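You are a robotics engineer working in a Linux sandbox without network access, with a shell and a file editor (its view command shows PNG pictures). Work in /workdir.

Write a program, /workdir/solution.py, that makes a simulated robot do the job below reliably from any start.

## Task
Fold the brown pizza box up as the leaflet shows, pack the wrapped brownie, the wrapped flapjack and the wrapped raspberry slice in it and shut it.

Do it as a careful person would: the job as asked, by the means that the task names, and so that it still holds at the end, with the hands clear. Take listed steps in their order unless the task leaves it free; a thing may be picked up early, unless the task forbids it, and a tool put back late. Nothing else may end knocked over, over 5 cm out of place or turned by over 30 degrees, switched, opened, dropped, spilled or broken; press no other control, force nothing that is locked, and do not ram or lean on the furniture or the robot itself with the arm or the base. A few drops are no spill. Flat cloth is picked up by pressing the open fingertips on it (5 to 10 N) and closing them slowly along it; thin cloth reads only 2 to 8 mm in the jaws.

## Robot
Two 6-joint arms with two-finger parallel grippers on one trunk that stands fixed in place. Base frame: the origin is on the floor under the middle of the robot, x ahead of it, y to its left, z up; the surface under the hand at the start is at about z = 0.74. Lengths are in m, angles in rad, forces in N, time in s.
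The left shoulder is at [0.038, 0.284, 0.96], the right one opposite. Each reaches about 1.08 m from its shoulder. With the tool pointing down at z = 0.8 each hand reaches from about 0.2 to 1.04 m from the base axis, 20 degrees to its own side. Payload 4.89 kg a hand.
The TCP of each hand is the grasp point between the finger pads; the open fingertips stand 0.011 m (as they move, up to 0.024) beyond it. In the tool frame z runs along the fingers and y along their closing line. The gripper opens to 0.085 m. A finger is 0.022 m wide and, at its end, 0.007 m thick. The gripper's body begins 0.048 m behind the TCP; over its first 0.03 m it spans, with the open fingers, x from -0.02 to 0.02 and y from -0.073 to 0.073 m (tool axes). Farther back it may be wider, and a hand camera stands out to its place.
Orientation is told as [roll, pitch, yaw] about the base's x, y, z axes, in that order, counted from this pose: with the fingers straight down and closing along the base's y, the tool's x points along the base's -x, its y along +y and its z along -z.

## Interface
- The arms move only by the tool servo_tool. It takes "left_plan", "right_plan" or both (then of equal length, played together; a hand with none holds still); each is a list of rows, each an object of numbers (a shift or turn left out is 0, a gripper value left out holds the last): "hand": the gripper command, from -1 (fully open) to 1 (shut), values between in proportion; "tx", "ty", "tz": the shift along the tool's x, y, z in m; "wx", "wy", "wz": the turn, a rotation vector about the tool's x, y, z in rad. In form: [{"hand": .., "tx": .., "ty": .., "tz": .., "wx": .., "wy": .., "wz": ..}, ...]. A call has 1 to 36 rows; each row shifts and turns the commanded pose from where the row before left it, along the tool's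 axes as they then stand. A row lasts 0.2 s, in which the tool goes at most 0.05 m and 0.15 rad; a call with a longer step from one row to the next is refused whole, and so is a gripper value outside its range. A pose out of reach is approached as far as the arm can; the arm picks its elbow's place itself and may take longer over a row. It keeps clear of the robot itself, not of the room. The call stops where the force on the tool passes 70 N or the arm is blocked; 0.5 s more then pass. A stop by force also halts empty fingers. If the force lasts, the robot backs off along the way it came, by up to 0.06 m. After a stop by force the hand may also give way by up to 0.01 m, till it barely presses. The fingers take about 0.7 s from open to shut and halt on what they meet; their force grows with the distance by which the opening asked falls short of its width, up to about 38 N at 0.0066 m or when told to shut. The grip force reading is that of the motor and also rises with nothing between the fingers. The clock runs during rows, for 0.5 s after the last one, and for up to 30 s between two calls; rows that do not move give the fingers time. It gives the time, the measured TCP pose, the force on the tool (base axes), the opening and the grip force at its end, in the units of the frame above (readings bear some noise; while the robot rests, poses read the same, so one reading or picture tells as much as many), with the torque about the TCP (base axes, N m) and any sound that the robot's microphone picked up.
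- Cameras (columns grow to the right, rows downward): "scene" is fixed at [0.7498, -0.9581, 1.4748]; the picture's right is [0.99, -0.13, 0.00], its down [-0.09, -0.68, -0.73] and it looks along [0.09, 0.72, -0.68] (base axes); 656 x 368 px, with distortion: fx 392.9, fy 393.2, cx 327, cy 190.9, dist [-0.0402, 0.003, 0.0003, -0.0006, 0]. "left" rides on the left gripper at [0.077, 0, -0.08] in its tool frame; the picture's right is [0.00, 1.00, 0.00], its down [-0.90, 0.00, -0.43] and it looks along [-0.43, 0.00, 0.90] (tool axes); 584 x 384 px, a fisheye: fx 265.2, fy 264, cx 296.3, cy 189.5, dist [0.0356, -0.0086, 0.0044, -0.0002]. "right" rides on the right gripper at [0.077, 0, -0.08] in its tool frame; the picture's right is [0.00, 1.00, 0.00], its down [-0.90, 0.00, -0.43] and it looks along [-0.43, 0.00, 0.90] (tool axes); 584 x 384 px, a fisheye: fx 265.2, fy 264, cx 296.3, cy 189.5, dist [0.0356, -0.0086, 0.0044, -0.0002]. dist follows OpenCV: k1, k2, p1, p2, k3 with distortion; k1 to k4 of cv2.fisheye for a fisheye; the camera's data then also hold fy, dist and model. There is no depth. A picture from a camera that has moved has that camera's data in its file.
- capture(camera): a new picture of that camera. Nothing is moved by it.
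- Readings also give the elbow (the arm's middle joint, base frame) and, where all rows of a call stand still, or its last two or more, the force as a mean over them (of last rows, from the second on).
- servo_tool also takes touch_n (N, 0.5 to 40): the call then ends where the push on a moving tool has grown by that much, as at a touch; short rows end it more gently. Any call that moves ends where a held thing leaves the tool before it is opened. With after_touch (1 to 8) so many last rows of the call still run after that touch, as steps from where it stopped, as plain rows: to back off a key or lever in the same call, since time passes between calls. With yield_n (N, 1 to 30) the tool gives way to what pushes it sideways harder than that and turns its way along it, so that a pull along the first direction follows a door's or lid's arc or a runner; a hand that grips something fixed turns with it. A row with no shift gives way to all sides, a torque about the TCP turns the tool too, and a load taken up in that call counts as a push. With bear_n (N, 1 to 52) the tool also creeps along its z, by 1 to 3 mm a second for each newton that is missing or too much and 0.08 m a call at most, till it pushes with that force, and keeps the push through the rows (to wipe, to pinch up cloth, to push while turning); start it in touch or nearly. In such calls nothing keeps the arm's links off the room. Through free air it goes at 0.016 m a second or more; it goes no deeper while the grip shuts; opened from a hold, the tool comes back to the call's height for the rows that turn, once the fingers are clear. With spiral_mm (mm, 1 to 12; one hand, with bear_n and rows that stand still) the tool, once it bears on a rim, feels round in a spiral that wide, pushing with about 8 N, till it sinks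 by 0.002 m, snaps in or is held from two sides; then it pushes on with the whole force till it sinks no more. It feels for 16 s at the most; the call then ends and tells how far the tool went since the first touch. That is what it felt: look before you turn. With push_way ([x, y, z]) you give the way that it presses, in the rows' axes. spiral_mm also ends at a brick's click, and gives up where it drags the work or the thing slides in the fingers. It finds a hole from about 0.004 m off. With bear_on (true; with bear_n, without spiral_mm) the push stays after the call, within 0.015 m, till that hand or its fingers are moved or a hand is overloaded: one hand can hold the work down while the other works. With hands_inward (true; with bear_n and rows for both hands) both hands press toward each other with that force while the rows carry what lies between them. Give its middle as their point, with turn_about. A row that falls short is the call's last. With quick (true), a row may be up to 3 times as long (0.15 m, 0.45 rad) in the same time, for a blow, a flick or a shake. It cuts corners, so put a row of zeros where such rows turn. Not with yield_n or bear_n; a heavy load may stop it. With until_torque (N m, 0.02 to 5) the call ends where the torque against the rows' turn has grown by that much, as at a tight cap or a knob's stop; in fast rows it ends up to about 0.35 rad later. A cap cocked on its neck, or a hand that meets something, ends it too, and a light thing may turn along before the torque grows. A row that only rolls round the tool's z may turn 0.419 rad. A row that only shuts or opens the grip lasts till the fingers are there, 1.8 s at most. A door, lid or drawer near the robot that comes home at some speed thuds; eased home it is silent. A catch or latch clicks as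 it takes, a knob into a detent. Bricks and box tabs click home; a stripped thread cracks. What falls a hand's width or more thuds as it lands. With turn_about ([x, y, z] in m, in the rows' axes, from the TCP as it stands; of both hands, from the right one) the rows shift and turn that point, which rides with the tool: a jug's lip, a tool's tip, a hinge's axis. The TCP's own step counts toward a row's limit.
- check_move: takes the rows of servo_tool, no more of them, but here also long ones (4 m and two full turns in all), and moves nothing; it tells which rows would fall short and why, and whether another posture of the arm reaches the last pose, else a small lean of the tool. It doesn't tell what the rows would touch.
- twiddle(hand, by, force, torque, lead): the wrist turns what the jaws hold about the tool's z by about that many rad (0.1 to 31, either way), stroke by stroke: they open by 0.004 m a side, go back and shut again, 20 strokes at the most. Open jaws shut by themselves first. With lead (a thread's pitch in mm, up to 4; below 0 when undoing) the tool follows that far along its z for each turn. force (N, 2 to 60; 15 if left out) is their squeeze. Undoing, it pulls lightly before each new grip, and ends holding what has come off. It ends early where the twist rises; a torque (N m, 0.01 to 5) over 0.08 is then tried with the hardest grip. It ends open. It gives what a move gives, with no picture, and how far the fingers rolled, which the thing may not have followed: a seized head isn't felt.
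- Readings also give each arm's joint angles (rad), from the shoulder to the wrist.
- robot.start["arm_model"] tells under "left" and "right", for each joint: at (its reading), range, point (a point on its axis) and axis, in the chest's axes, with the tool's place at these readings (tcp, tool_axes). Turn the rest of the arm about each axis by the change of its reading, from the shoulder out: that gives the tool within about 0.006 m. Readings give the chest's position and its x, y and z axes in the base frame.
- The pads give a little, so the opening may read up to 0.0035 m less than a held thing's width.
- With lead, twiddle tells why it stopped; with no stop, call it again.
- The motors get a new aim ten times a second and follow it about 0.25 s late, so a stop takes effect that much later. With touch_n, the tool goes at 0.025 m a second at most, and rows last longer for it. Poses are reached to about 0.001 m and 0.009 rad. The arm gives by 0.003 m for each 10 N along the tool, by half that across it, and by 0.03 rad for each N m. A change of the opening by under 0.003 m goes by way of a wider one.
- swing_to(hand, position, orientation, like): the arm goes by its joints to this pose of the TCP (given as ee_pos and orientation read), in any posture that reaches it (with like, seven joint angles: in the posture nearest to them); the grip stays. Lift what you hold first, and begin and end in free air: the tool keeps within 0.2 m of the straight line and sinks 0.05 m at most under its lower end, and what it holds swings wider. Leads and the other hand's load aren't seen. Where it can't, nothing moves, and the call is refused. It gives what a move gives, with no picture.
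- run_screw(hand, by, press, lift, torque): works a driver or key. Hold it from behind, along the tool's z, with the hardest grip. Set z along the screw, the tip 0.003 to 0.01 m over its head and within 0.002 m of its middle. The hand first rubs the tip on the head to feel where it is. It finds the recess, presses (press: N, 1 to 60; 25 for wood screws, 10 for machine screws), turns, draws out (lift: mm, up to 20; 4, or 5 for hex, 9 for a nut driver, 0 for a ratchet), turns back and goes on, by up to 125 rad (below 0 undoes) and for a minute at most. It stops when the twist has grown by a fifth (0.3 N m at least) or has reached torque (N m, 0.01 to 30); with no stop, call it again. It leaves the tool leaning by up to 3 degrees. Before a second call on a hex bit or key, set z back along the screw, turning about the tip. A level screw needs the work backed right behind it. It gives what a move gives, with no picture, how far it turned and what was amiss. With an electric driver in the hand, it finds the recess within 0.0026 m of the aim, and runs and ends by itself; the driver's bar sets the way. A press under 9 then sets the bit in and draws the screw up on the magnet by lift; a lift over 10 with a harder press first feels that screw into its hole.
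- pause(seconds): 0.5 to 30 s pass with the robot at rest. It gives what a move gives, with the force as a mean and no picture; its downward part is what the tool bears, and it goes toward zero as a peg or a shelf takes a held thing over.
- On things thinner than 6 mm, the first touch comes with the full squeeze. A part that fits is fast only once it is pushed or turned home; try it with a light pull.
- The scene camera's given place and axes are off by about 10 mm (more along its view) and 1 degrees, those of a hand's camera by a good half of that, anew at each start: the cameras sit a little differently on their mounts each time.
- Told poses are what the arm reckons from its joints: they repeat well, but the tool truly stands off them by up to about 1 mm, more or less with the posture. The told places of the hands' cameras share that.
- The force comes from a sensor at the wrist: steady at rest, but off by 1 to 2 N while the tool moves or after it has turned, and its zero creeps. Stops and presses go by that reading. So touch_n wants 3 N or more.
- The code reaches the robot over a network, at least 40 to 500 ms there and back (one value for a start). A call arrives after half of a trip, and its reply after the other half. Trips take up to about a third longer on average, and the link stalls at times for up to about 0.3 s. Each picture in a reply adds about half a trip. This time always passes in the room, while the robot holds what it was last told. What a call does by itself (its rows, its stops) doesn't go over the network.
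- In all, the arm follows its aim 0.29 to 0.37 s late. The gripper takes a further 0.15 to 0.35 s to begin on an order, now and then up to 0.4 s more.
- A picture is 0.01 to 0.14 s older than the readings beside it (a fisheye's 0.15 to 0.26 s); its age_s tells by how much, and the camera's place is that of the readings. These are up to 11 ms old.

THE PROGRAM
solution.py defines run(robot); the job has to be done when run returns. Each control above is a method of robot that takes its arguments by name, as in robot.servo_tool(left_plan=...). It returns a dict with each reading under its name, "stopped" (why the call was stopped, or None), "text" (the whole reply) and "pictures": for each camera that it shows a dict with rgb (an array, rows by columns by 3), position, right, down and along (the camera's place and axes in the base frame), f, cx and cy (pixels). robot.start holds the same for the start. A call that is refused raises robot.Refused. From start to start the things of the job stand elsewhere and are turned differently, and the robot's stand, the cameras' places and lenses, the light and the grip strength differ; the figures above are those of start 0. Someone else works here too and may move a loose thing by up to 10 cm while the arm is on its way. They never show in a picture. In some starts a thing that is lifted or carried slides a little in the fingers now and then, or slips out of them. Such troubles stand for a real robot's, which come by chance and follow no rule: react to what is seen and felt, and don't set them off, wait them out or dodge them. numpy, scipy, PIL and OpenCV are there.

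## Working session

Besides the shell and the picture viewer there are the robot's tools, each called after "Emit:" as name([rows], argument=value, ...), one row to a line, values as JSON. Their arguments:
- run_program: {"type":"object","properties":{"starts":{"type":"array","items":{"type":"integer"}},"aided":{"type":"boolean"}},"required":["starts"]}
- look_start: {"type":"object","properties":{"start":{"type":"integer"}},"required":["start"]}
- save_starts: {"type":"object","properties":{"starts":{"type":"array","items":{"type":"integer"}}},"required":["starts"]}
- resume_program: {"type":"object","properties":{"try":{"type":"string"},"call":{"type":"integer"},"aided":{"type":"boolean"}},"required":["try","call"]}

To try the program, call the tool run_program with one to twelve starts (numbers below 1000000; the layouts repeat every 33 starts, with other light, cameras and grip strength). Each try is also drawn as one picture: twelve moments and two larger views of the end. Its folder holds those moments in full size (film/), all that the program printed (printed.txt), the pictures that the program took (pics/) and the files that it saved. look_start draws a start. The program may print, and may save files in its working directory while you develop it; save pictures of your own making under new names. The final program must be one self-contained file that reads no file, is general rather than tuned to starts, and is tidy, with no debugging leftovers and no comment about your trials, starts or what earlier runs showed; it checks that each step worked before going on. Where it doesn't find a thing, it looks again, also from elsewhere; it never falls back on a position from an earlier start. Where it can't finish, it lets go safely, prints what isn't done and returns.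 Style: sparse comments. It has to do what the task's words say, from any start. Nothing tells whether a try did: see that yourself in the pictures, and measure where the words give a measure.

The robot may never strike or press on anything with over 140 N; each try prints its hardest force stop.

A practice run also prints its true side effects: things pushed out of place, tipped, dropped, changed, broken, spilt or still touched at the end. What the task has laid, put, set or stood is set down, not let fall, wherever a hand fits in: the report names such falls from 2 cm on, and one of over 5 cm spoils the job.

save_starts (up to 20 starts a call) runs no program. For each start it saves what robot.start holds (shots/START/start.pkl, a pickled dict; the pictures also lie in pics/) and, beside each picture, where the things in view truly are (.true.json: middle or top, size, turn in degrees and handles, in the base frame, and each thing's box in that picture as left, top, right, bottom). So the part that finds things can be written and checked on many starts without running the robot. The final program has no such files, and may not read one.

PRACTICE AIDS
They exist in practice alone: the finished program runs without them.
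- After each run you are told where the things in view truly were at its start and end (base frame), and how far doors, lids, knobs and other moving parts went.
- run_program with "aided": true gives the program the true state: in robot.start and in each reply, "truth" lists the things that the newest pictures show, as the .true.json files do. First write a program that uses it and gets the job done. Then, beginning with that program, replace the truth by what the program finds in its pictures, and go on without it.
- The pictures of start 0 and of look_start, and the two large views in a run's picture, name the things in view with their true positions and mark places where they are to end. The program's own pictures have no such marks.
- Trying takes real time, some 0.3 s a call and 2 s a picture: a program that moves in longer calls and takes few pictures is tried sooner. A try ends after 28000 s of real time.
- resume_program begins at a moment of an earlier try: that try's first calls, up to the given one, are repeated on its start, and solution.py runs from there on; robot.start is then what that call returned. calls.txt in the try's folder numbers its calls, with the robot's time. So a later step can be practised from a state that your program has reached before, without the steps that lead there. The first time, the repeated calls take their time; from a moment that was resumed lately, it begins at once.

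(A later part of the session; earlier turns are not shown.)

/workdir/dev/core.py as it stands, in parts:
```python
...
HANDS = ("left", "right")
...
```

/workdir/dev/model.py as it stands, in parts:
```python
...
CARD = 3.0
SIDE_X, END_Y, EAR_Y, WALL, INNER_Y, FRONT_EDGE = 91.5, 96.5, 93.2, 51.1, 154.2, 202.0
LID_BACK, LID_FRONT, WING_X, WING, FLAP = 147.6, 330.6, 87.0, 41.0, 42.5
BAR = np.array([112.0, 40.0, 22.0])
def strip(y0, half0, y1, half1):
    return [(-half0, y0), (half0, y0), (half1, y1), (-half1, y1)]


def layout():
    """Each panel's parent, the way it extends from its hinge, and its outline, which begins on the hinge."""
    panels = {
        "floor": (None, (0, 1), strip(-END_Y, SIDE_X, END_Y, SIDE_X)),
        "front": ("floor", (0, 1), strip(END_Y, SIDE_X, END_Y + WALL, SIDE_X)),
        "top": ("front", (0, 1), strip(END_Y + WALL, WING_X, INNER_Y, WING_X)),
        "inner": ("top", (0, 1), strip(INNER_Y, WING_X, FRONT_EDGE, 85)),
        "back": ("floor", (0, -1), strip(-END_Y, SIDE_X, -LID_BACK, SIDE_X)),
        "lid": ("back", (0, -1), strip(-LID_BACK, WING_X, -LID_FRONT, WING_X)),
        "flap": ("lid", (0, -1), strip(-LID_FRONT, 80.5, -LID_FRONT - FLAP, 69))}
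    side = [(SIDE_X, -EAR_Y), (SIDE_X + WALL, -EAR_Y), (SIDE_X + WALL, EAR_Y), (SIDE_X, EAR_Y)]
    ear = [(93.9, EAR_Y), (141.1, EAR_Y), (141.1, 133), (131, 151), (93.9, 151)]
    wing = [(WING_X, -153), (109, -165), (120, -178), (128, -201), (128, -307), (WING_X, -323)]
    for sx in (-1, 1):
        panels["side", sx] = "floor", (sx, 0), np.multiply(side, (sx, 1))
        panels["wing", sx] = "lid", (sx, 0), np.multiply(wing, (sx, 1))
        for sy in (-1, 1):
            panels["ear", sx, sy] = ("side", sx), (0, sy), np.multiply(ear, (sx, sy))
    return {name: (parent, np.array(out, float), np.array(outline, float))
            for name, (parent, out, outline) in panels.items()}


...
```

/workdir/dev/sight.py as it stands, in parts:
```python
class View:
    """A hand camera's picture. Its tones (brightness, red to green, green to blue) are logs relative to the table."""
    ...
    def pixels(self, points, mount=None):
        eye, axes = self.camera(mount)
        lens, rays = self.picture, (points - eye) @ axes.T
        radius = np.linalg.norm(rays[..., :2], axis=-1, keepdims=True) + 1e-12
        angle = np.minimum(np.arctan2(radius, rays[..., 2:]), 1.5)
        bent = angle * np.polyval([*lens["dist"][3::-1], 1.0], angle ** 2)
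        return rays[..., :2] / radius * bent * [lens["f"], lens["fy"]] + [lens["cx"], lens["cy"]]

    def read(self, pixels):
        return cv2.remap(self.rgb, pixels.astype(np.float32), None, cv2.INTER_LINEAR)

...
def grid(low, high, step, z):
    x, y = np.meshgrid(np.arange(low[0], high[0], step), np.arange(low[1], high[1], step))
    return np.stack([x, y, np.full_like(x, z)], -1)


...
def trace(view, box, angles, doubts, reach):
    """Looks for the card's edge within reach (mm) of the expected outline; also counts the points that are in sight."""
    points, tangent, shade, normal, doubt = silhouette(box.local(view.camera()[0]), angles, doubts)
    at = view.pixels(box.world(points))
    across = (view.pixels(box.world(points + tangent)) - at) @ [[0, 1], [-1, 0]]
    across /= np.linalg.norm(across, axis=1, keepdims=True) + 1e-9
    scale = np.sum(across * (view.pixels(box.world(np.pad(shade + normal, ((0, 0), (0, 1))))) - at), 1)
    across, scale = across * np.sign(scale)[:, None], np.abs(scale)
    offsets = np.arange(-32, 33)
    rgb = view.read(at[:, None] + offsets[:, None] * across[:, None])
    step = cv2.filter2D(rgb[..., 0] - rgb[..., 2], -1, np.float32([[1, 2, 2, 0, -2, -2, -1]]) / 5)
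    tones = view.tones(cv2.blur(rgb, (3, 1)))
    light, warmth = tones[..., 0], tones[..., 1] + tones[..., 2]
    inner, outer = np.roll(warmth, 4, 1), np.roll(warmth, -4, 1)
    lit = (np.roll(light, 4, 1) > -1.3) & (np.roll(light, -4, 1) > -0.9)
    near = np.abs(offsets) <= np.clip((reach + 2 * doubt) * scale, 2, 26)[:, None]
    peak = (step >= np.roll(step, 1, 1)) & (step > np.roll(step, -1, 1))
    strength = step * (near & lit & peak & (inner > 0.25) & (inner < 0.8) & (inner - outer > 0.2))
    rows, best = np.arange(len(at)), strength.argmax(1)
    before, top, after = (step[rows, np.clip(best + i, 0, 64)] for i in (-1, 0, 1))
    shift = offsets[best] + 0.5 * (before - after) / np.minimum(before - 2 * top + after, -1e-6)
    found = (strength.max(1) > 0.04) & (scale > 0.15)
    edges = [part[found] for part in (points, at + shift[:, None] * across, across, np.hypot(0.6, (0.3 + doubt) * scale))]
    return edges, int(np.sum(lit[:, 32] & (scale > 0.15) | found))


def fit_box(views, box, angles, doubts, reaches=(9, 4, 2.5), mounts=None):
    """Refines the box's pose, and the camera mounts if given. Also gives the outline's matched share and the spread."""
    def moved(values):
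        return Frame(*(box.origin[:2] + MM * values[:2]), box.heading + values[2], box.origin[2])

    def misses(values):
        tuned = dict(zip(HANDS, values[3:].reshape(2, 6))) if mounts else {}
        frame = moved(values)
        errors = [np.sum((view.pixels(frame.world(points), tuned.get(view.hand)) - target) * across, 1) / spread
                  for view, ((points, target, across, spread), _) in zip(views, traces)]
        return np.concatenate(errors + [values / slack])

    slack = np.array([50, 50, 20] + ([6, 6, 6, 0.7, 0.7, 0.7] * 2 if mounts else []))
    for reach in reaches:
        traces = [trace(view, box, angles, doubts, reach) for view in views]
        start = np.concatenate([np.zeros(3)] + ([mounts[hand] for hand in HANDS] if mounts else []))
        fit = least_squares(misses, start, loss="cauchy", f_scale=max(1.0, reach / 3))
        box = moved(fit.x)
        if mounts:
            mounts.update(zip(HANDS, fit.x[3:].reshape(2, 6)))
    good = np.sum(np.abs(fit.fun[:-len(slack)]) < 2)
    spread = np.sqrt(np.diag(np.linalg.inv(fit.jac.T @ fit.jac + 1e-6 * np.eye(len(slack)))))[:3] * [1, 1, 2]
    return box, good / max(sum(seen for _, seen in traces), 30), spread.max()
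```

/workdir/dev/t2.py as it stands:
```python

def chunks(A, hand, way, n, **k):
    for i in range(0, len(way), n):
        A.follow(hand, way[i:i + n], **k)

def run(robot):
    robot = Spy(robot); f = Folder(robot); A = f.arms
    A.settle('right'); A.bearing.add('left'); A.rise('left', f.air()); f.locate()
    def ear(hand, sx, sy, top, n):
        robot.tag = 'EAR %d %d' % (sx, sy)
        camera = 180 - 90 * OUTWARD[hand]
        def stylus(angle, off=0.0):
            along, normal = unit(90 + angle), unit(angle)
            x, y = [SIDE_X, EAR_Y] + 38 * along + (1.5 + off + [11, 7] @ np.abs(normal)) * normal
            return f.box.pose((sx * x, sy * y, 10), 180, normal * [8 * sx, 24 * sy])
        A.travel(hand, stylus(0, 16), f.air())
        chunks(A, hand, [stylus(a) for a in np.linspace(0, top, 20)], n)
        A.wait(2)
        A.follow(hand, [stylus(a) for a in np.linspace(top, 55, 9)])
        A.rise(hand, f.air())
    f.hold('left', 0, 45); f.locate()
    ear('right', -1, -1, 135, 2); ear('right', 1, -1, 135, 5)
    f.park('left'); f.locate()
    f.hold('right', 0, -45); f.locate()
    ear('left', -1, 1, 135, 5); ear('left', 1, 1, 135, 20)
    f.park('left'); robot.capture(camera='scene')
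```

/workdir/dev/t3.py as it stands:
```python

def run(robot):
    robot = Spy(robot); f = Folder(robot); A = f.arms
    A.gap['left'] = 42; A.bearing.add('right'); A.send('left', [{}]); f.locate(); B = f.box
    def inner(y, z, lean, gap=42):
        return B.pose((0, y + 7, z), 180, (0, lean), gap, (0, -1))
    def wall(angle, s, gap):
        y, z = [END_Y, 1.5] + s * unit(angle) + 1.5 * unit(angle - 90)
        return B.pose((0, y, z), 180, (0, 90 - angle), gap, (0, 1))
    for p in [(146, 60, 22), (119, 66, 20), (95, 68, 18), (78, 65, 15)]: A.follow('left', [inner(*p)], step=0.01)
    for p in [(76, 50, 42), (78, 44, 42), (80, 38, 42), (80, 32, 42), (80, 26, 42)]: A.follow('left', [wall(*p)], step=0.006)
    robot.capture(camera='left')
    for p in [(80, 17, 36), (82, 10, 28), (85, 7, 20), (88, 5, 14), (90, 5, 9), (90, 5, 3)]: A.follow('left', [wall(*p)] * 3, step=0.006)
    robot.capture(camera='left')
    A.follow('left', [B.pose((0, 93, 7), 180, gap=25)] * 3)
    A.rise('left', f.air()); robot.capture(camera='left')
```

```bash
cd /workdir; python3 - <<'E'
import re
s=open('dev/model.py').read()
s=s.replace('''SIDE_X, END_Y, EAR_Y, WALL, INNER_Y, FRONT_EDGE = 91.5, 96.5, 93.2, 51.1, 154.2, 202.0
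LID_BACK, LID_FRONT, WING_X, WING, FLAP = 147.6, 330.6, 87.0, 41.0, 42.5''','''SIDE_X, END_Y, EAR_Y, WALL, INNER_Y, FRONT_EDGE = 91.5, 96.5, 93.2, 51.1, 154.2, 203.6
LID_BACK, LID_FRONT, WING_X, WING, FLAP = 147.6, 330.6, 87.0, 43.7, 44.7''')
s=s.replace('''        "top": ("front", (0, 1), strip(END_Y + WALL, WING_X, INNER_Y, WING_X)),
        "inner": ("top", (0, 1), strip(INNER_Y, WING_X, FRONT_EDGE, 85)),''','''        "top": ("front", (0, 1), strip(END_Y + WALL, 89.4, INNER_Y, 89.4)),
        "inner": ("top", (0, 1), strip(INNER_Y, 89.4, FRONT_EDGE, 86.3)),''')
s=s.replace('''strip(-LID_BACK, WING_X, -LID_FRONT, WING_X)''','''strip(-LID_BACK, 88.5, -LID_FRONT, 88.5)''')
s=s.replace('''strip(-LID_FRONT, 80.5, -LID_FRONT - FLAP, 69)''','''strip(-LID_FRONT, 83.2, -LID_FRONT - FLAP, 71)''')
s=s.replace('''(SIDE_X + WALL, -EAR_Y), (SIDE_X + WALL, EAR_Y)''','''(143.1, -EAR_Y), (143.1, EAR_Y)''')
s=s.replace('''(141.1, EAR_Y), (141.1, 133), (131, 151), (93.9, 151)]''','''(141.2, EAR_Y), (141.2, 133), (131, 153.2), (93.9, 153.2)]
    tab = [(33, FRONT_EDGE), (67, FRONT_EDGE), (66, FRONT_EDGE + 3), (34, FRONT_EDGE + 3)]''')
s=s.replace('''[(WING_X, -153), (109, -165), (120, -178), (128, -201), (128, -307), (WING_X, -323)]''','''[(WING_X, -152.5), (100, -158), (109, -165.5), (WING_X + WING, -201.5), (WING_X + WING, -309.5),
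            (WING_X, -326)]''')
s=s.replace('''        panels["wing", sx]''','''        panels["tab", sx] = "inner", (0, 1), np.multiply(tab, (sx, 1))
        panels["wing", sx]''')
open('dev/model.py','w').write(s)
s=open('dev/sight.py').read()
s=s.replace("shift = offsets[best] + 0.5 *","shift = offsets[best] + 0.6 + 0.5 *").replace("[6, 6, 6, 0.7, 0.7, 0.7]","[5, 5, 12, 0.6, 0.6, 0.6]")
open('dev/sight.py','w').write(s)
E
python3 tmp/ba.py runs/036_start* | cut -c1-3000
cat > tmp/bv.py <<'E'
import sys,glob,pickle,time
for f in ('core','model','sight'): exec(open(f'dev/{f}.py').read())
outs=[]
for R in sys.argv[1:]:
    mounts={h:np.zeros(6) for h in HANDS}; row=[]
    for f in sorted(glob.glob(R+'/p0*.pkl'))[1:3]:
        p,tr,rd=pickle.load(open(f,'rb')); v=View(p,'left',mounts,0.74)
        im=v.read(v.pixels(grid((0.5,-0.15),(1.2,0.6),0.0015,0.762)))
        row.append(np.clip(im*170,0,255).astype(np.uint8)[::-1,:,::-1])
    outs.append(np.vstack(row))
cv2.imwrite('tmp/m.png',np.hstack(outs))
E
python3 tmp/bv.py runs/036_start*
```

```text
runs/036_start14 [ 791.84 -228.15  740.  ] -33.17273635162405 0.42331160405073565 fit-true [-0.1   0.55  0.  ] 0.1605658122984508
runs/036_start21 [ 796.66 -197.8   740.  ] -14.429984291178355 0.4606667184009622 fit-true [-1.18  0.79  0.  ] -0.2919502269888419
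runs/036_start3 [ 788.02 -129.24  740.  ] 9.729509129278723 0.3494690986142468 fit-true [ 0.46 -0.17  0.  ] -0.400862492157426
runs/036_start8 [ 788.25 -230.63  740.  ] -174.71304821558928 0.540958881328435 fit-true [-2.93  1.7   0.  ] -0.027217415313231186
125
bias px [-0.24  0.25] rms 0.16495320494165616
[[  0.     0.11   0.14  -2.87   1.9  -16.2   -0.21  -0.32  -0.34   0.14  -3.    -6.47  -0.1   -0.54   0.13]
 [ -1.03   0.7   -0.31   3.56  -0.33  -3.11   0.21   0.31  -0.08   1.2    1.   -14.41   0.27  -0.32  -0.69]
 [  0.51  -0.46  -0.4    0.41   1.62 -17.65   0.56   0.2    0.16   0.28  -5.99 -10.28  -0.19  -0.09  -0.03]
 [  1.22  -0.27  -0.02   1.64   2.22  -3.28  -0.21   0.45  -0.01  -1.52   3.47  -3.37   0.2   -0.53  -0.12]]
(0, -375):-0.1(17) (7, -375):-0.2(34) (14, -375):0.0(34) (21, -375):-0.0(32) (28, -375):-0.0(32) (35, -375):0.0(30) (42, -375):0.0(31) (49, -375):-0.1(30) (56, -375):0.1(37) (63, -375):0.0(37) (70, -375):-0.1(19) (72, -371):-0.3(16) (73, -368):0.3(18) (74, -365):0.0(18) (75, -361):0.4(19) (76, -358):0.1(18) (77, -355):0.5(20) (78, -351):0.1(18) (78, -348):0.4(20) (79, -344):0.1(17) (80, -341):0.5(21) (81, -338):0.2(17) (82, -334):0.5(21) (84, -331):2.3(36) (88, -327):0.4(30) (91, -323):0.2(37) (98, -321):0.1(38) (105, -318):0.1(38) (112, -316):-0.0(37) (119, -313):-0.3(38) (126, -311):-0.5(38) (131, -304):0.2(39) (131, -296):0.4(38) (131, -290):0.3(38) (131, -282):0.4(38) (131, -276):0.3(38) (131, -268):0.3(40) (131, -262):0.3(40) (131, -254):0.3(42) (131, -248):0.3(41) (131, -240):0.3(45) (131, -234):0.3(47) (131, -226):0.3(43) (131, -220):0.3(46) (131, -212):0.3(46) (131, -206):0.1(45) (129, -199):0.4(46) (126, -193):0.9(47) (122, -187):1.3(46) (118, -181):1.2(49) (115, -175):1.0(51) (111, -169):0.1(51) (103, -161):-0.0(18) (91, -154):-1.4(12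) (105, -153):0.2(27) (112, -153):0.1(52) (119, -153):0.0(50) (126, -153):-0.1(50) (133, -149):0.2(46) (136, -143):0.2(47) (139, -137):0.1(50) (141, -125):0.3(48) (141, -118):0.4(50) (141, -111):0.3(51) (141, -104):0.3(51) (141, -97):0.6(51) (143, -89):0.3(51) (143, -82):0.3(49) (143, -75):0.3(50) (143, -68):0.4(53) (143, -61):0.4(53) (143, -54):0.4(53) (143, -47):0.4(53) (143, -40):0.4(53) (143, -33):0.4(53) (143, -26):0.4(52) (143, -19):0.4(48) (143, -12):0.4(48) (143, -5):0.4(49) (143, 2):0.4(47) (143, 9):0.5(48) (143, 16):0.5(48) (143, 23):0.4(48) (143, 30):0.4(49) (143, 37):0.4(50) (143, 44):0.4(50) (143, 51):0.4(49) (143, 58):0.4(48) (143, 65):0.4(49) (143, 72):0.3(48) (143, 79):0.3(50) (143, 86):0.3(47) (141, 97):0.3(47) (141, 104):0.3(46) (141, 111):0.5(44) (141, 118):0.5(42) (141, 125):0.4(43) (139, 137):0.5(43) (136, 143):0.5(43) (133, 149):0.5(46) (98, 153):0.7(48) (105, 153):0.7(47) (112, 153):0.8(48) (119, 153):0.8(49) (126, 153):0.7(47) (89, 158):0.2(49) (89, 165):0.3(48) (88, 172):0.4(49) (88, 179):0.4(49) (87, 186):0.5(49) (87, 193):0.4(49) (87, 200):0.4(49) (0, 204):0.8(23) (7, 204):0.7(47) (14, 204):0.7(44) (21, 204):0.8(42) (28, 204):0.8(48) (35, 204):1.6(16) (70, 204):1.0(41) (77, 204):0.8(47) (84, 204):0.7(23) (42, 207):0.8(49) (49, 207):0.8(48) (56, 207):0.7(46) (63, 207):0.8(47)
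```

View /workdir/tmp/m.png

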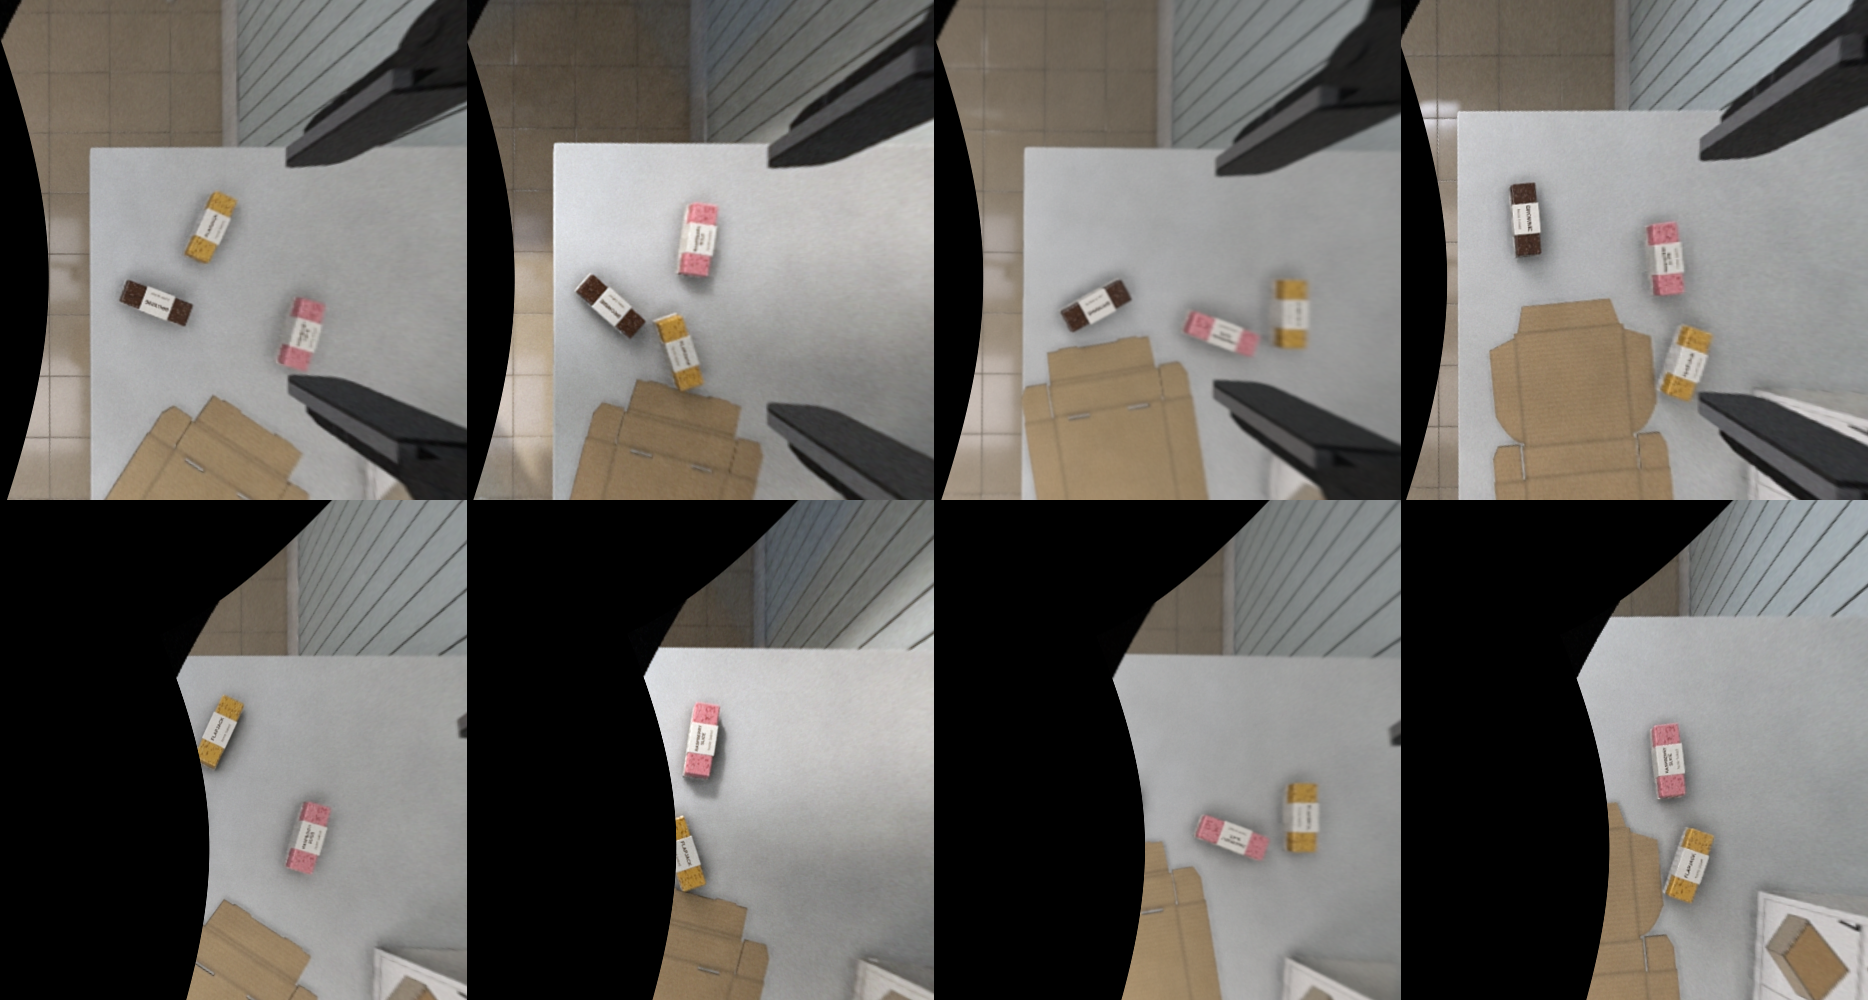

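```bash
cd /workdir; python3 - <<'E'
import json,glob,numpy as np
for s in range(33):
    T={}
    for f in glob.glob(f'shots/{s}/pics/*.true.json'):
        d=json.load(open(f)); d=d if isinstance(d,list) else d.get('things',d)
        for t in d: T[t['name']]=t
    if s==0: print([k for k in T if 'pizza' not in k]); print([T[k] for k in T if 'pizza' not in k and 'wrapped' not in k])
    b=T['brown pizza box']
    print(s,b['centre'][:2],(b['yaw']+360)%360-180,'|',*[(k[8:11],T[k]['centre'][:2],T[k]['yaw']) for k in T if 'wrapped' in k],*[(T[k].get('centre'),T[k].get('yaw')) for k in T if 'pizza' not in k and 'wrapped' not in k])
E
```

```text
['wrapped brownie', 'wrapped flapjack', 'wrapped raspberry slice']
[]
0 [0.78, -0.224] 20.0 | ('bro', [0.728, 0.062], -86.0) ('fla', [0.837, 0.121], -109.0) ('ras', [0.991, 0.023], 163.0)
1 [0.739, -0.2] 7.0 | ('bro', [0.682, 0.141], -86.0) ('fla', [0.754, 0.298], -172.0) ('ras', [0.931, 0.187], 3.0)
2 [0.821, -0.167] 3.0 | ('bro', [0.71, 0.342], 36.0) ('fla', [0.77, 0.162], -17.0) ('ras', [0.949, 0.169], 3.0)
3 [0.788, -0.129] 10.0 | ('bro', [0.745, 0.137], -151.0) ('fla', [1.062, 0.126], -90.0) ('ras', [0.949, 0.093], 160.0)
4 [0.799, -0.187] 27.0 | ('bro', [0.727, 0.225], 31.0) ('fla', [0.77, 0.094], 5.0) ('ras', [0.874, 0.124], -97.0)
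5 [0.769, -0.077] 14.0 | ('bro', [0.647, 0.213], 63.0) ('fla', [0.819, 0.32], 121.0) ('ras', [0.975, 0.304], -144.0)
6 [0.825, -0.28] -9.0 | ('bro', [0.784, -0.042], 179.0) ('fla', [0.844, 0.071], 33.0) ('ras', [0.963, 0.148], -115.0)
7 [0.747, -0.31] -8.0 | ('bro', [0.772, 0.006], -27.0) ('fla', [0.992, 0.015], 4.0) ('ras', [0.726, 0.156], 39.0)
8 [0.788, -0.231] -175.0 | ('bro', [0.686, 0.27], -85.0) ('fla', [0.935, 0.048], 71.0) ('ras', [0.903, 0.209], 96.0)
9 [0.779, -0.182] 15.0 | ('bro', [0.688, 0.192], -163.0) ('fla', [0.671, 0.037], -155.0) ('ras', [1.026, 0.086], 90.0)
10 [0.752, -0.263] -11.0 | ('bro', [0.672, 0.09], 142.0) ('fla', [0.818, 0.07], -78.0) ('ras', [0.943, 0.091], 24.0)
11 [0.773, -0.22] 2.0 | ('bro', [0.709, 0.106], 44.0) ('fla', [0.843, 0.102], -100.0) ('ras', [0.994, 0.152], 154.0)
12 [0.768, -0.138] 11.0 | ('bro', [0.732, 0.164], 65.0) ('fla', [0.879, 0.103], 99.0) ('ras', [1.03, 0.038], -81.0)
13 [0.77, -0.15] -6.0 | ('bro', [0.662, 0.227], -92.0) ('fla', [0.823, 0.178], -174.0) ('ras', [1.022, 0.149], 116.0)
14 [0.792, -0.228] -33.0 | ('bro', [0.733, 0.141], 159.0) ('fla', [0.821, 0.261], 65.0) ('ras', [0.964, 0.092], 73.0)
15 [0.765, -0.22] -11.0 | ('bro', [0.637, 0.067], -101.0) ('fla', [0.796, 0.208], 58.0) ('ras', [0.947, 0.162], -130.0)
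16 [0.761, -0.283] -29.0 | ('bro', [0.714, 0.25], 57.0) ('fla', [0.835, 0.13], 173.0) ('ras', [0.882, -0.007], 82.0)
17 [0.82, -0.293] -6.0 | ('bro', [0.659, 0.015], 15.0) ('fla', [0.785, 0.078], -115.0) ('ras', [0.931, 0.085], 111.0)
18 [0.751, -0.242] -30.0 | ('bro', [0.714, 0.174], 64.0) ('fla', [0.932, 0.068], -110.0) ('ras', [0.71, 0.04], 26.0)
19 [0.778, -0.312] -26.0 | ('bro', [0.664, 0.008], 107.0) ('fla', [0.771, 0.11], 127.0) ('ras', [0.901, 0.206], 20.0)
20 [0.777, -0.172] 20.0 | ('bro', [0.722, 0.151], -13.0) ('fla', [0.784, 0.257], -158.0) ('ras', [0.841, 0.128], 87.0)
21 [0.797, -0.198] -14.0 | ('bro', [0.717, 0.139], 139.0) ('fla', [0.824, 0.068], -72.0) ('ras', [0.853, 0.242], 82.0)
22 [0.745, -0.111] 1.0 | ('bro', [0.742, 0.171], -93.0) ('fla', [0.827, 0.169], 63.0) ('ras', [0.949, -0.035], -70.0)
23 [0.792, -0.098] 35.0 | ('bro', [0.732, 0.164], -12.0) ('fla', [0.82, 0.272], 15.0) ('ras', [0.956, 0.178], -15.0)
24 [0.771, -0.213] 7.0 | ('bro', [0.625, 0.009], -85.0) ('fla', [0.751, 0.071], 122.0) ('ras', [0.876, 0.032], 158.0)
25 [0.792, -0.263] -6.0 | ('bro', [0.684, 0.076], 90.0) ('fla', [0.853, 0.205], -122.0) ('ras', [0.825, 0.057], -169.0)
26 [0.83, -0.157] 1.0 | ('bro', [0.731, 0.234], 26.0) ('fla', [0.954, 0.092], -133.0) ('ras', [0.866, 0.299], -111.0)
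27 [0.794, -0.061] -19.0 | ('bro', [0.667, 0.2], 9.0) ('fla', [0.724, 0.317], -92.0) ('ras', [0.868, 0.276], -25.0)
28 [0.805, -0.194] 17.0 | ('bro', [0.945, 0.203], 29.0) ('fla', [0.763, 0.089], -91.0) ('ras', [0.974, 0.069], 172.0)
29 [0.74, -0.139] -1.0 | ('bro', [0.676, 0.226], 152.0) ('fla', [0.891, 0.317], 137.0) ('ras', [0.852, 0.176], -73.0)
30 [0.754, -0.179] 1.0 | ('bro', [0.745, 0.097], -173.0) ('fla', [0.759, 0.212], -162.0) ('ras', [0.944, 0.096], 25.0)
31 [0.797, -0.176] 5.0 | ('bro', [0.715, 0.357], 70.0) ('fla', [0.869, 0.124], 4.0) ('ras', [1.035, 0.15], -172.0)
32 [0.782, -0.096] -11.0 | ('bro', [0.668, 0.177], -85.0) ('fla', [0.859, 0.249], -76.0) ('ras', [1.019, -0.006], 142.0)
```

View /workdir/start0/pics/000_scene.png

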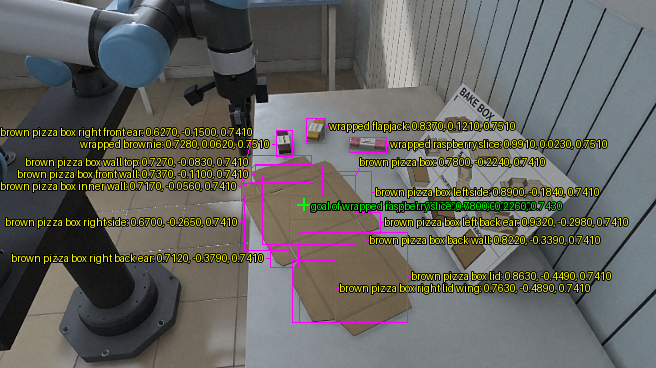

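```bash
cd /workdir; grep -n -A22 "def drag" dev/*.py | head -60; cat runs/029_start22/log.txt | cut -c1-150; cat runs/035_start22/log.txt | cut -c1-150
```

```text
#1 278s L(753.6,29.9,847.9) F(0,-0,1) w85
#2 280s L(-45.3,214.0,47.4) F(-0,-0,2) w48
#3 285s ROLL L(-45.2,80.7,60.5) F(-0,1,3) w48 IW=70 WT=8 FW=90
#4 286s L(-45.4,77.8,48.6) F(0,0,4) w48 WT=10 IW=84 LFE=91
#5 288s L(-45.4,78.7,39.5) F(1,-1,5) w44 WT=11 IW=97 LFE=90
#6 290s L(-45.5,81.6,31.8) F(-0,-0,4) w39 RFE=91 WT=10 IW=115 FW=89
#7 291s L(-45.1,83.3,27.5) F(1,-3,6) w30 RFE=90 WT=13 IW=125 FW=90 RS=86 LS=85
#8 293s L(-45.2,87.4,24.4) F(1,-3,6) w28 WT=25 LS=86
#9 296s L(-45.8,88.1,20.2) F(3,-6,1) w20 WT=35 RS=87 LS=87 stopped in row 2 (left hand): the held thing left the tool; the commanded pose is now the m
#10 298s L(-45.9,92.0,17.8) F(1,-3,2) w12 IW=120 WT=53 RS=88 LS=88 stopped in row 3 (left hand): the held thing left the tool; the commanded pose is n
#11 299s L(-45.7,93.5,16.8) F(-0,-2,8) w9 box=(756,-77,741)-179/t0 IW=121 WT=58
#12 301s PRESS R(-2.4,-48.4,60.7) F(1,7,-3) w85 IW=120 WT=60
#13 302s R(-2.2,-48.3,60.8) F(1,7,-2) w85 IW=119
#14 304s R(63.3,88.1,71.9) F(1,7,-2) w0
#15 0s p015_s
#16 306s R(63.5,87.7,60.0) F(1,6,-2) w0
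#17 308s R(63.3,87.7,56.0) F(1,7,0) w0 box=(756,-77,742)-179/t0
#18 309s R(63.3,88.0,55.6) F(-2,6,8) w0 WT=61
#19 310s R(63.4,88.1,55.5) F(-3,5,12) w0 IW=118
#20 311s R(63.6,88.2,55.0) F(-5,5,17) w0 IW=117 WT=63
#21 312s R(63.6,88.3,54.3) F(-6,4,21) w0 box=(756,-77,742)-179/t1 IW=110 WT=70 BW=-1
#22 313s R(63.9,88.0,53.5) F(-7,3,25) w0 box=(756,-76,742)-179/t1 IW=100 WT=80 LS=89 RS=89 heard: click, click
#23 314s R(64.0,88.1,53.4) F(-6,3,30) w0
#24 315s R(64.0,88.2,53.3) F(-8,3,35) w0 IW=99 WT=81
#25 0s p025_r
#26 316s R(63.3,87.9,89.8) F(1,7,-2) w0 box=(756,-76,742)-179/t0 IW=98 WT=82 BW=0
#27 319s L(-46.5,94.8,15.9) F(1,0,1) w40 WT=81
#28 320s L(-46.0,94.5,106.8) F(1,-0,1) w40
#29 0s p029_l
#1 446s L(620.4,360.5,958.8) F(0,-1,0) w85
#2 449s R(766.4,-323.7,855.0) F(0,0,0) w85
#3 453s LIFT L(-0.0,93.1,68.7) F(1,-3,2) w85
#4 454s L(0.2,93.1,69.5) F(2,-3,2) w85
#5 455s L(0.3,93.1,57.3) F(2,-3,2) w85
#6 457s L(1.3,93.8,54.4) F(0,-1,22) w86
#7 461s R(-88.6,-291.3,56.1) F(-1,7,-1) w30
#8 462s R(-87.0,-290.2,57.1) F(-1,7,-2) w30
#9 463s R(-87.7,-261.8,15.8) F(-1,7,-2) w30
#10 465s R(-87.3,-262.0,15.4) F(-0,8,-1) w3 box=(760,-5,742)-179/t0 RW=90
#11 470s R(-87.1,-89.2,168.4) F(6,-2,-3) w3 LID=2 BW=86
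#12 479s BW=87
#13 481s R(-86.6,-87.4,167.7) F(7,1,-3) w30 box=(760,-5,741)-179/t0 RW=89 BW=26 LID=-2
#14 482s R(-87.0,-48.2,197.8) F(7,0,-3) w30
#15 487s WIPE R(0.4,-359.7,65.5) F(-2,7,-2) w0
#16 488s R(0.1,-294.4,65.5) F(-2,7,-2) w0 BW=27
#17 495s R(0.5,-30.4,88.3) F(0,5,-1) w0 LID=62 BW=90
#18 500s LID=63
#19 503s R(0.3,-151.5,110.4) F(-1,8,-2) w0 LID=34 BW=48
#20 507s SHUT R(0.3,-210.8,74.0) F(-2,2,2) w85 BW=47
#21 509s (65, 22, 70) R(0.2,-162.5,90.5) F(-2,2,1) w85 LID=35 BW=58
#22 510s (80, 27, 70) R(-0.1,-125.9,92.3) F(-2,1,1) w85 LID=40 BW=72
#23 512s (92, 33, 68) R(0.2,-96.5,82.9) F(-2,1,1) w85 BW=82 LID=48
#24 513s (92, 45, 70) R(0.3,-83.9,75.7) F(-1,1,3) w85 BW=87 LID=51
#25 514s (91, 57, 73) R(0.2,-73.9,66.5) F(-1,1,2) w85 BW=90 LID=57
#26 516s R(0.9,-65.2,59.0) F(-2,2,3) w85 box=(760,-6,741)-179/t0 LID=65
#27 518s TUCK L(-0.4,99.8,59.6) F(1,-3,2) w85 box=(760,-5,741)-179/t0 stopped in row 1 (left hand): the held thing left the tool; the commanded pose i
#28 519s L(1.0,140.7,79.8) F(1,-2,2) w85 LID=64
#29 520s L(1.0,140.4,79.6) F(2,-3,2) w85 box=(760,-4,741)-179/t0
#30 522s L(0.3,140.9,76.5) F(1,-3,0) w85 box=(761,-4,741)-179/t0
#31 523s R(1.8,-63.4,57.8) F(-1,2,2) w85 box=(760,-1,741)-179/t0 LID=68
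#32 0s p032_l WT=78 FW=90 IW=101 RS=89
#33 525s L(-0.3,118.5,76.2) F(1,-3,1) w85
#34 526s L(0.1,111.1,68.1) F(2,-2,1) w85 FLAP=77
#35 528s L(0.4,101.6,61.9) F(1,-2,1) w85 box=(761,-2,741)-179/t0 FLAP=91 LID=69
#36 529s L(0.6,93.5,59.0) F(1,-2,1) w85 box=(760,-2,741)-179/t0 FLAP=101
#37 0s p037_l box=(760,-3,741)-179/t0
#38 531s R(1.6,-61.9,57.8) F(-2,-1,7) w86 box=(761,-3,741)-179/t0 FLAP=103 LID=70
#39 532s R(1.7,-60.3,54.5) F(-2,0,6) w86 FLAP=107 LID=75
#40 533s R(1.6,-60.2,52.6) F(0,-0,5) w86 FLAP=103 BW=87 LID=82
#41 0s p041_l LBE=90
#42 535s L(-0.1,140.3,87.4) F(1,-3,1) w85 box=(760,1,741)-179/t0 LID=84 FLAP=91 LBE=89
#43 536s R(1.6,-59.3,48.3) F(-0,-0,3) w85 box=(761,2,741)-179/t0 LID=88 FLAP=90 LW=91
#44 538s R(1.5,-58.3,46.2) F(-1,-0,3) w85 box=(761,3,741)-179/t0 BW=88 LID=92 LBE=90 FLAP=88
#45 539s R(1.7,-57.6,44.4) F(-0,-0,4) w85 LID=93 LBE=91 FLAP=87 LS=90 RS=90
#46 540s R(1.7,-56.2,44.8) F(-1,1,8) w86 LID=94 LBE=90 FLAP=86
#47 551s
#48 552s R(1.0,-62.2,46.2) F(0,1,2) w85 box=(760,0,741)-179/t0
#49 554s R(1.0,-62.8,217.5) F(-0,0,0) w85 box=(761,0,741)-179/t0
#50 0s p050_s
#51 0s p051_l
#52 585s
#53 0s p053_s
```

```bash
cd /workdir; for r in 022 023 024 025 026 027 028; do echo $r $(wc -l < runs/${r}_start22/log.txt) $(wc -l < runs/${r}_start22/calls.txt); done; cat runs/023_start22/log.txt | cut -c1-120 | head -90
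```

```text
022 96 111
023 22 136
024 27 54
025 69 96
026 33 123
027 27 125
028 29 136
#1 257s L(755.0,138.8,786.6) F(-0,-1,1) w41
#2 259s L(0.3,172.1,52.6) F(-0,0,1) w41 IW=52 WT=4 FW=36
#3 260s L(0.1,145.6,59.5) F(0,1,2) w41 IW=65 WT=6 FW=50 RFE=76 LFE=76 LS=76
#4 262s L(0.4,122.5,62.6) F(0,1,2) w41 IW=70 WT=8 FW=66 RFE=82 LFE=82 RS=75
#5 263s L(0.5,104.9,60.9) F(-1,1,3) w41 WT=9 IW=75 FW=77 RFE=86 LFE=86
#6 264s L(0.3,89.7,57.4) F(0,0,6) w42 FW=88 RFE=96 LFE=95 RS=76
#7 266s L(0.4,84.9,54.4) F(-3,-2,11) w43 box=(758,-72,741)-179/t0 IW=79 FW=85 RFE=92 LFE=90 LS=77
#8 267s L(1.3,84.4,50.7) F(-1,1,16) w44 IW=84 WT=7 RFE=91 RS=77
#9 269s L(1.8,83.9,42.5) F(-0,2,11) w44 IW=83 FW=86 LFE=92 RFE=94
#10 270s L(1.5,82.6,33.9) F(1,2,7) w45 box=(758,-73,741)-179/t0 WT=8 IW=73 FW=91 LFE=93 RFE=93 LS=78 RS=78
#11 0s p011_l IW=72
#12 273s L(1.8,86.1,27.3) F(-1,6,14) w40 box=(759,-73,741)-179/t0 WT=9 IW=81 LFE=92
#13 275s L(2.0,88.0,25.3) F(-2,7,23) w37 WT=6 IW=90 FW=90 LFE=90 RFE=91 LS=79 RS=79
#14 277s L(2.1,89.4,21.3) F(-2,4,21) w35 WT=8 IW=98 RFE=90 LS=80 RS=80
#15 278s L(2.4,89.8,20.2) F(-1,1,23) w35 WT=10 IW=99 LS=81 RS=81
#16 280s L(2.6,91.7,20.1) F(1,-1,23) w35 WT=12 FW=89
#17 281s L(2.5,91.8,20.4) F(1,0,4) w35 LFE=89 RFE=89 stopped in row 3 (left hand): the held thing left the tool; the com
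#18 0s p018_l
#19 283s L(2.4,91.9,20.1) F(0,-2,24) w35 IW=100
#20 284s L(0.5,94.7,59.9) F(-0,-0,1) w35 IW=58 WT=3 FW=48 RFE=79 LFE=79 LID=-1 stopped in row 3 (left hand): the held th
#21 285s L(0.0,93.6,106.6) F(0,-0,0) w35
#22 0s p022_l
```

```bash
cd /workdir; grep -n "bear_n" dev/t1.py dev/t2.py dev/t3.py dev/e*.py dev/lib0.py | head; cat dev/t1.py | head -50; head -62 runs/022_start22/log.txt | cut -c1-110; head -32 runs/025_start22/log.txt | cut -c1-110
```

```text
dev/e2.py:8:    b.send(left_plan=[{}] * 6, bear_n=45, bear_on=True, push_way=(RL.T @ -UP).tolist()); b.note('L bear')

def run(robot):
    robot = Spy(robot); f = Folder(robot); A = f.arms
    table = Frame(0, 0, 0, 0.74)
    for name, to in (('brownie', (720, 290)), ('flapjack', (800, 290))):
        t = robot.T['wrapped ' + name]; cam = 180 + wrap(t['yaw'], 180); c = np.array(t['centre'][:2]) / MM
        A.travel('left', table.pose((*c, 35), cam, gap=62), f.air())
        A.follow('left', [table.pose((*c, 7), cam, gap=62)])
        A.grip('left', 33)
        A.travel('left', (table.pose((*to, 12), 90, gap=62)[0], attitude(90), None), f.air(55))
        A.shift('left', -UP * 0.005); A.grip('left', 62); A.rise('left', f.air())
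    f.park('left'); f.locate()
    A.travel('right', f.box.pose((0, -60, 12), 180, gap=OPEN), f.air())
    A.follow('right', [f.box.pose((0, -60, 3), 180, gap=OPEN), f.box.pose((0, -60, -2), 180, gap=OPEN)])
    goal = Frame(0.75, -0.05, 0, 0.74)
    A.follow('right', [goal.pose((0, -60, -2), 180, gap=OPEN)], step=0.01)
    f.park('right'); robot.capture(camera='scene'); f.locate()
    f.raise_side(-1); f.park('right'); f.raise_side(1)
    f.park('right'); robot.capture(camera='scene')
    f.hold('left', 0, 45, gap=50, newtons=20); f.locate()
    f.turn_ear('right', -1, -1); f.turn_ear('right', 1, -1)
    f.park('left')
    f.hold('right', 0, -45, gap=50, newtons=20); f.locate()
    f.turn_ear('left', -1, 1); f.turn_ear('left', 1, 1)
    f.park('left'); f.park('right'); robot.capture(camera='scene')
#1 43s R(0.1,-60.0,12.4) F(0,-0,0) w85
#2 44s R(-0.2,-59.9,3.5) F(0,0,0) w85
#3 46s R(-0.1,-60.1,2.4) F(-5,-0,21) w86
#4 49s R(2.1,-13.1,1.5) F(0,-9,20) w87 box=(748,-76,741)-180/t0 RBE=1
#5 50s R(1.5,-12.2,16.7) F(2,-1,-4) w85 box=(747,-75,741)-179/t0 stopped in row 3 (right hand): the held thing
#6 52s R(-0.6,-12.2,161.6) F(0,-0,-1) w85
#7 53s R(-0.6,-11.9,161.6) F(1,-0,-0) w85
#8 56s R(-129.9,-247.1,218.3) F(1,-0,-0) w85
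#9 57s R(-129.0,-247.3,219.0) F(-0,0,-0) w85
#10 61s SIDE -1 L(39.5,49.4,18.3) F(1,-3,1) w85
#11 62s L(39.6,49.3,7.7) F(0,-3,1) w85
#12 64s L(40.4,49.1,5.3) F(-10,-0,45) w86 box=(748,-75,741)-180/t0
#13 69s R(-105.6,-24.7,14.4) F(2,4,-3) w85
#14 70s R(-107.2,-24.7,12.7) F(2,5,-3) w85
#15 71s R(-107.0,-25.2,5.9) F(2,5,-3) w85
#16 72s R(-99.0,-24.4,2.9) F(-10,4,4) w86
#17 73s R(-98.4,-24.6,2.7) F(-12,4,4) w86 box=(748,-75,741)-179/t0
#18 76s R(-80.8,-25.6,37.7) F(-13,0,4) w86 box=(751,-75,741)-179/t0 RS=44
#19 81s R(-10.8,-24.7,26.9) F(-7,3,13) w86 box=(752,-75,741)-179/t0 RS=145 RBE=-22 RFE=-22
#20 89s RS=151 RBE=-45 RFE=-45
#21 92s R(-51.8,-24.7,45.2) F(2,5,-3) w85 RS=89 RBE=-22 RFE=-22
#22 93s R(-52.0,-25.3,119.3) F(2,5,-3) w85
#23 97s R(-129.1,-285.4,218.2) F(0,0,-1) w85
#24 98s R(-127.6,-285.0,219.1) F(0,-0,-0) w85
#25 100s SIDE 1 L(37.1,50.6,95.4) F(1,-2,0) w85
#26 101s L(37.2,50.3,95.7) F(1,-3,0) w85
#27 103s L(-9.5,49.8,18.6) F(1,-2,1) w85
#28 104s L(-9.5,50.3,7.2) F(1,-3,1) w85
#29 106s L(-8.6,50.1,5.4) F(-10,0,43) w86
#30 110s R(108.4,-24.8,14.9) F(3,5,-2) w85
#31 111s R(107.1,-24.9,12.8) F(2,5,-2) w85
#32 112s R(106.3,-24.9,5.4) F(3,5,-3) w85
#33 114s R(99.3,-24.8,3.3) F(16,6,-2) w86
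#34 115s R(98.8,-25.5,3.1) F(18,6,-2) w86 box=(752,-76,741)-179/t0
#35 117s R(80.9,-26.1,40.5) F(14,4,3) w86 box=(751,-76,741)-179/t0 LS=49
#36 122s R(13.2,-25.1,28.7) F(8,3,11) w86 LS=144 LFE=-18 LBE=-18
#37 130s box=(752,-76,741)-179/t0 LS=149 LFE=-36 LBE=-36
#38 133s R(52.2,-25.4,44.7) F(2,5,-3) w85 LS=88 LBE=-17 LFE=-17
#39 134s R(52.5,-25.1,118.8) F(2,5,-3) w85
#40 138s R(-137.5,-283.3,217.3) F(1,0,-0) w85
#41 139s R(-137.3,-282.0,218.9) F(0,-0,-0) w85
#42 141s L(-13.3,50.6,96.1) F(1,-3,0) w85
#43 142s L(-13.1,50.6,96.3) F(1,-3,1) w85
#44 144s L(0.3,45.0,18.7) F(0,-2,1) w85
#45 145s L(0.6,45.0,7.6) F(1,-2,1) w85
#46 147s L(1.1,44.7,5.5) F(-7,-1,43) w86
#47 149s EAR -1 -1 R(-119.9,-129.8,10.8) F(-1,0,-0) w0 RBE=-14 RS=78
#48 150s R(-119.1,-131.4,10.5) F(-1,1,0) w0 RBE=-13
#49 155s R(-55.9,-73.8,10.6) F(1,0,1) w0 RBE=135 RS=85
#50 158s
#51 161s R(-67.9,-126.4,10.6) F(-1,1,0) w0 RBE=76
#52 162s R(-68.3,-126.5,72.8) F(-1,2,-0) w0
#53 164s EAR 1 -1 R(120.5,-130.7,11.2) F(0,-0,-0) w0
#54 165s R(119.7,-131.4,9.4) F(0,0,-0) w0
#55 170s R(56.3,-74.4,10.6) F(-1,0,0) w0 box=(753,-76,741)-179/t0 LBE=136 LS=86
#56 173s
#57 176s R(67.6,-127.0,10.3) F(-1,1,0) w0 LBE=77 LS=84
#58 177s R(67.8,-126.9,72.0) F(-1,2,0) w0
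#59 179s L(-0.3,46.4,137.1) F(1,-3,0) w85
#60 180s L(-0.2,46.4,137.0) F(1,-3,1) w85
#61 184s L(-123.8,438.0,218.7) F(0,-0,1) w85
#62 189s R(0.1,-50.4,18.3) F(1,7,-2) w85
#1 69s R(-105.0,-24.5,13.9) F(2,5,-3) w85
#2 70s R(-107.2,-24.7,13.2) F(2,5,-2) w85
#3 71s R(-106.6,-24.1,5.9) F(2,5,-3) w85
#4 72s R(-99.0,-24.1,2.6) F(-11,5,4) w86 box=(748,-75,741)-179/t0
#5 73s R(-98.1,-24.5,2.4) F(-12,4,4) w86 box=(749,-75,741)-179/t0
#6 76s R(-80.0,-25.4,38.3) F(-13,2,5) w86 box=(751,-75,741)-179/t0 RS=45
#7 80s R(-12.7,-24.4,29.8) F(-4,5,8) w86 RS=141 RBE=-11 RFE=-11
#8 93s box=(752,-75,741)-179/t0 RS=143 RBE=-18 RFE=-18
#9 95s R(-60.4,-24.5,43.3) F(2,5,-3) w85 RS=85 RBE=-7 RFE=-7
#10 96s R(-59.9,-25.8,118.9) F(2,5,-3) w85
#11 100s R(-129.3,-285.3,217.6) F(1,0,-0) w85
#12 101s R(-128.1,-285.2,218.5) F(0,-0,-0) w85
#13 103s SIDE 1 L(37.2,50.3,95.1) F(1,-3,0) w85
#14 104s L(37.3,50.2,95.3) F(0,-3,1) w85
#15 106s L(-10.3,49.8,18.0) F(1,-3,1) w85
#16 107s L(-10.1,49.9,8.1) F(1,-3,1) w85
#17 109s L(-9.6,50.0,5.4) F(-11,1,44) w86
#18 113s R(108.5,-25.6,14.4) F(2,5,-2) w85
#19 114s R(107.1,-24.1,13.6) F(2,5,-2) w85
#20 115s R(107.6,-25.2,6.6) F(2,5,-2) w85
#21 116s R(99.3,-24.6,3.4) F(16,6,-2) w86 box=(752,-76,741)-179/t0
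#22 119s R(81.0,-25.2,41.3) F(13,4,2) w86 LS=49
#23 123s R(15.8,-24.7,31.6) F(8,5,6) w86 LS=139 LFE=-8 LBE=-8
#24 136s LS=141 LFE=-14 LBE=-14
#25 139s R(61.1,-24.4,43.3) F(2,5,-2) w85 LS=84 LBE=-1 LFE=-1
#26 140s R(62.0,-25.1,119.0) F(2,5,-3) w85
#27 144s R(-138.4,-282.9,218.2) F(1,0,0) w85
#28 145s R(-137.1,-282.2,218.8) F(0,0,-0) w85
#29 146s L(-12.9,50.2,96.3) F(0,-3,1) w85
#30 147s L(-12.9,50.2,96.3) F(1,-3,1) w85
#31 149s L(-0.3,44.8,18.9) F(0,-3,1) w85
#32 150s L(-0.2,44.8,8.6) F(1,-3,1) w85
```

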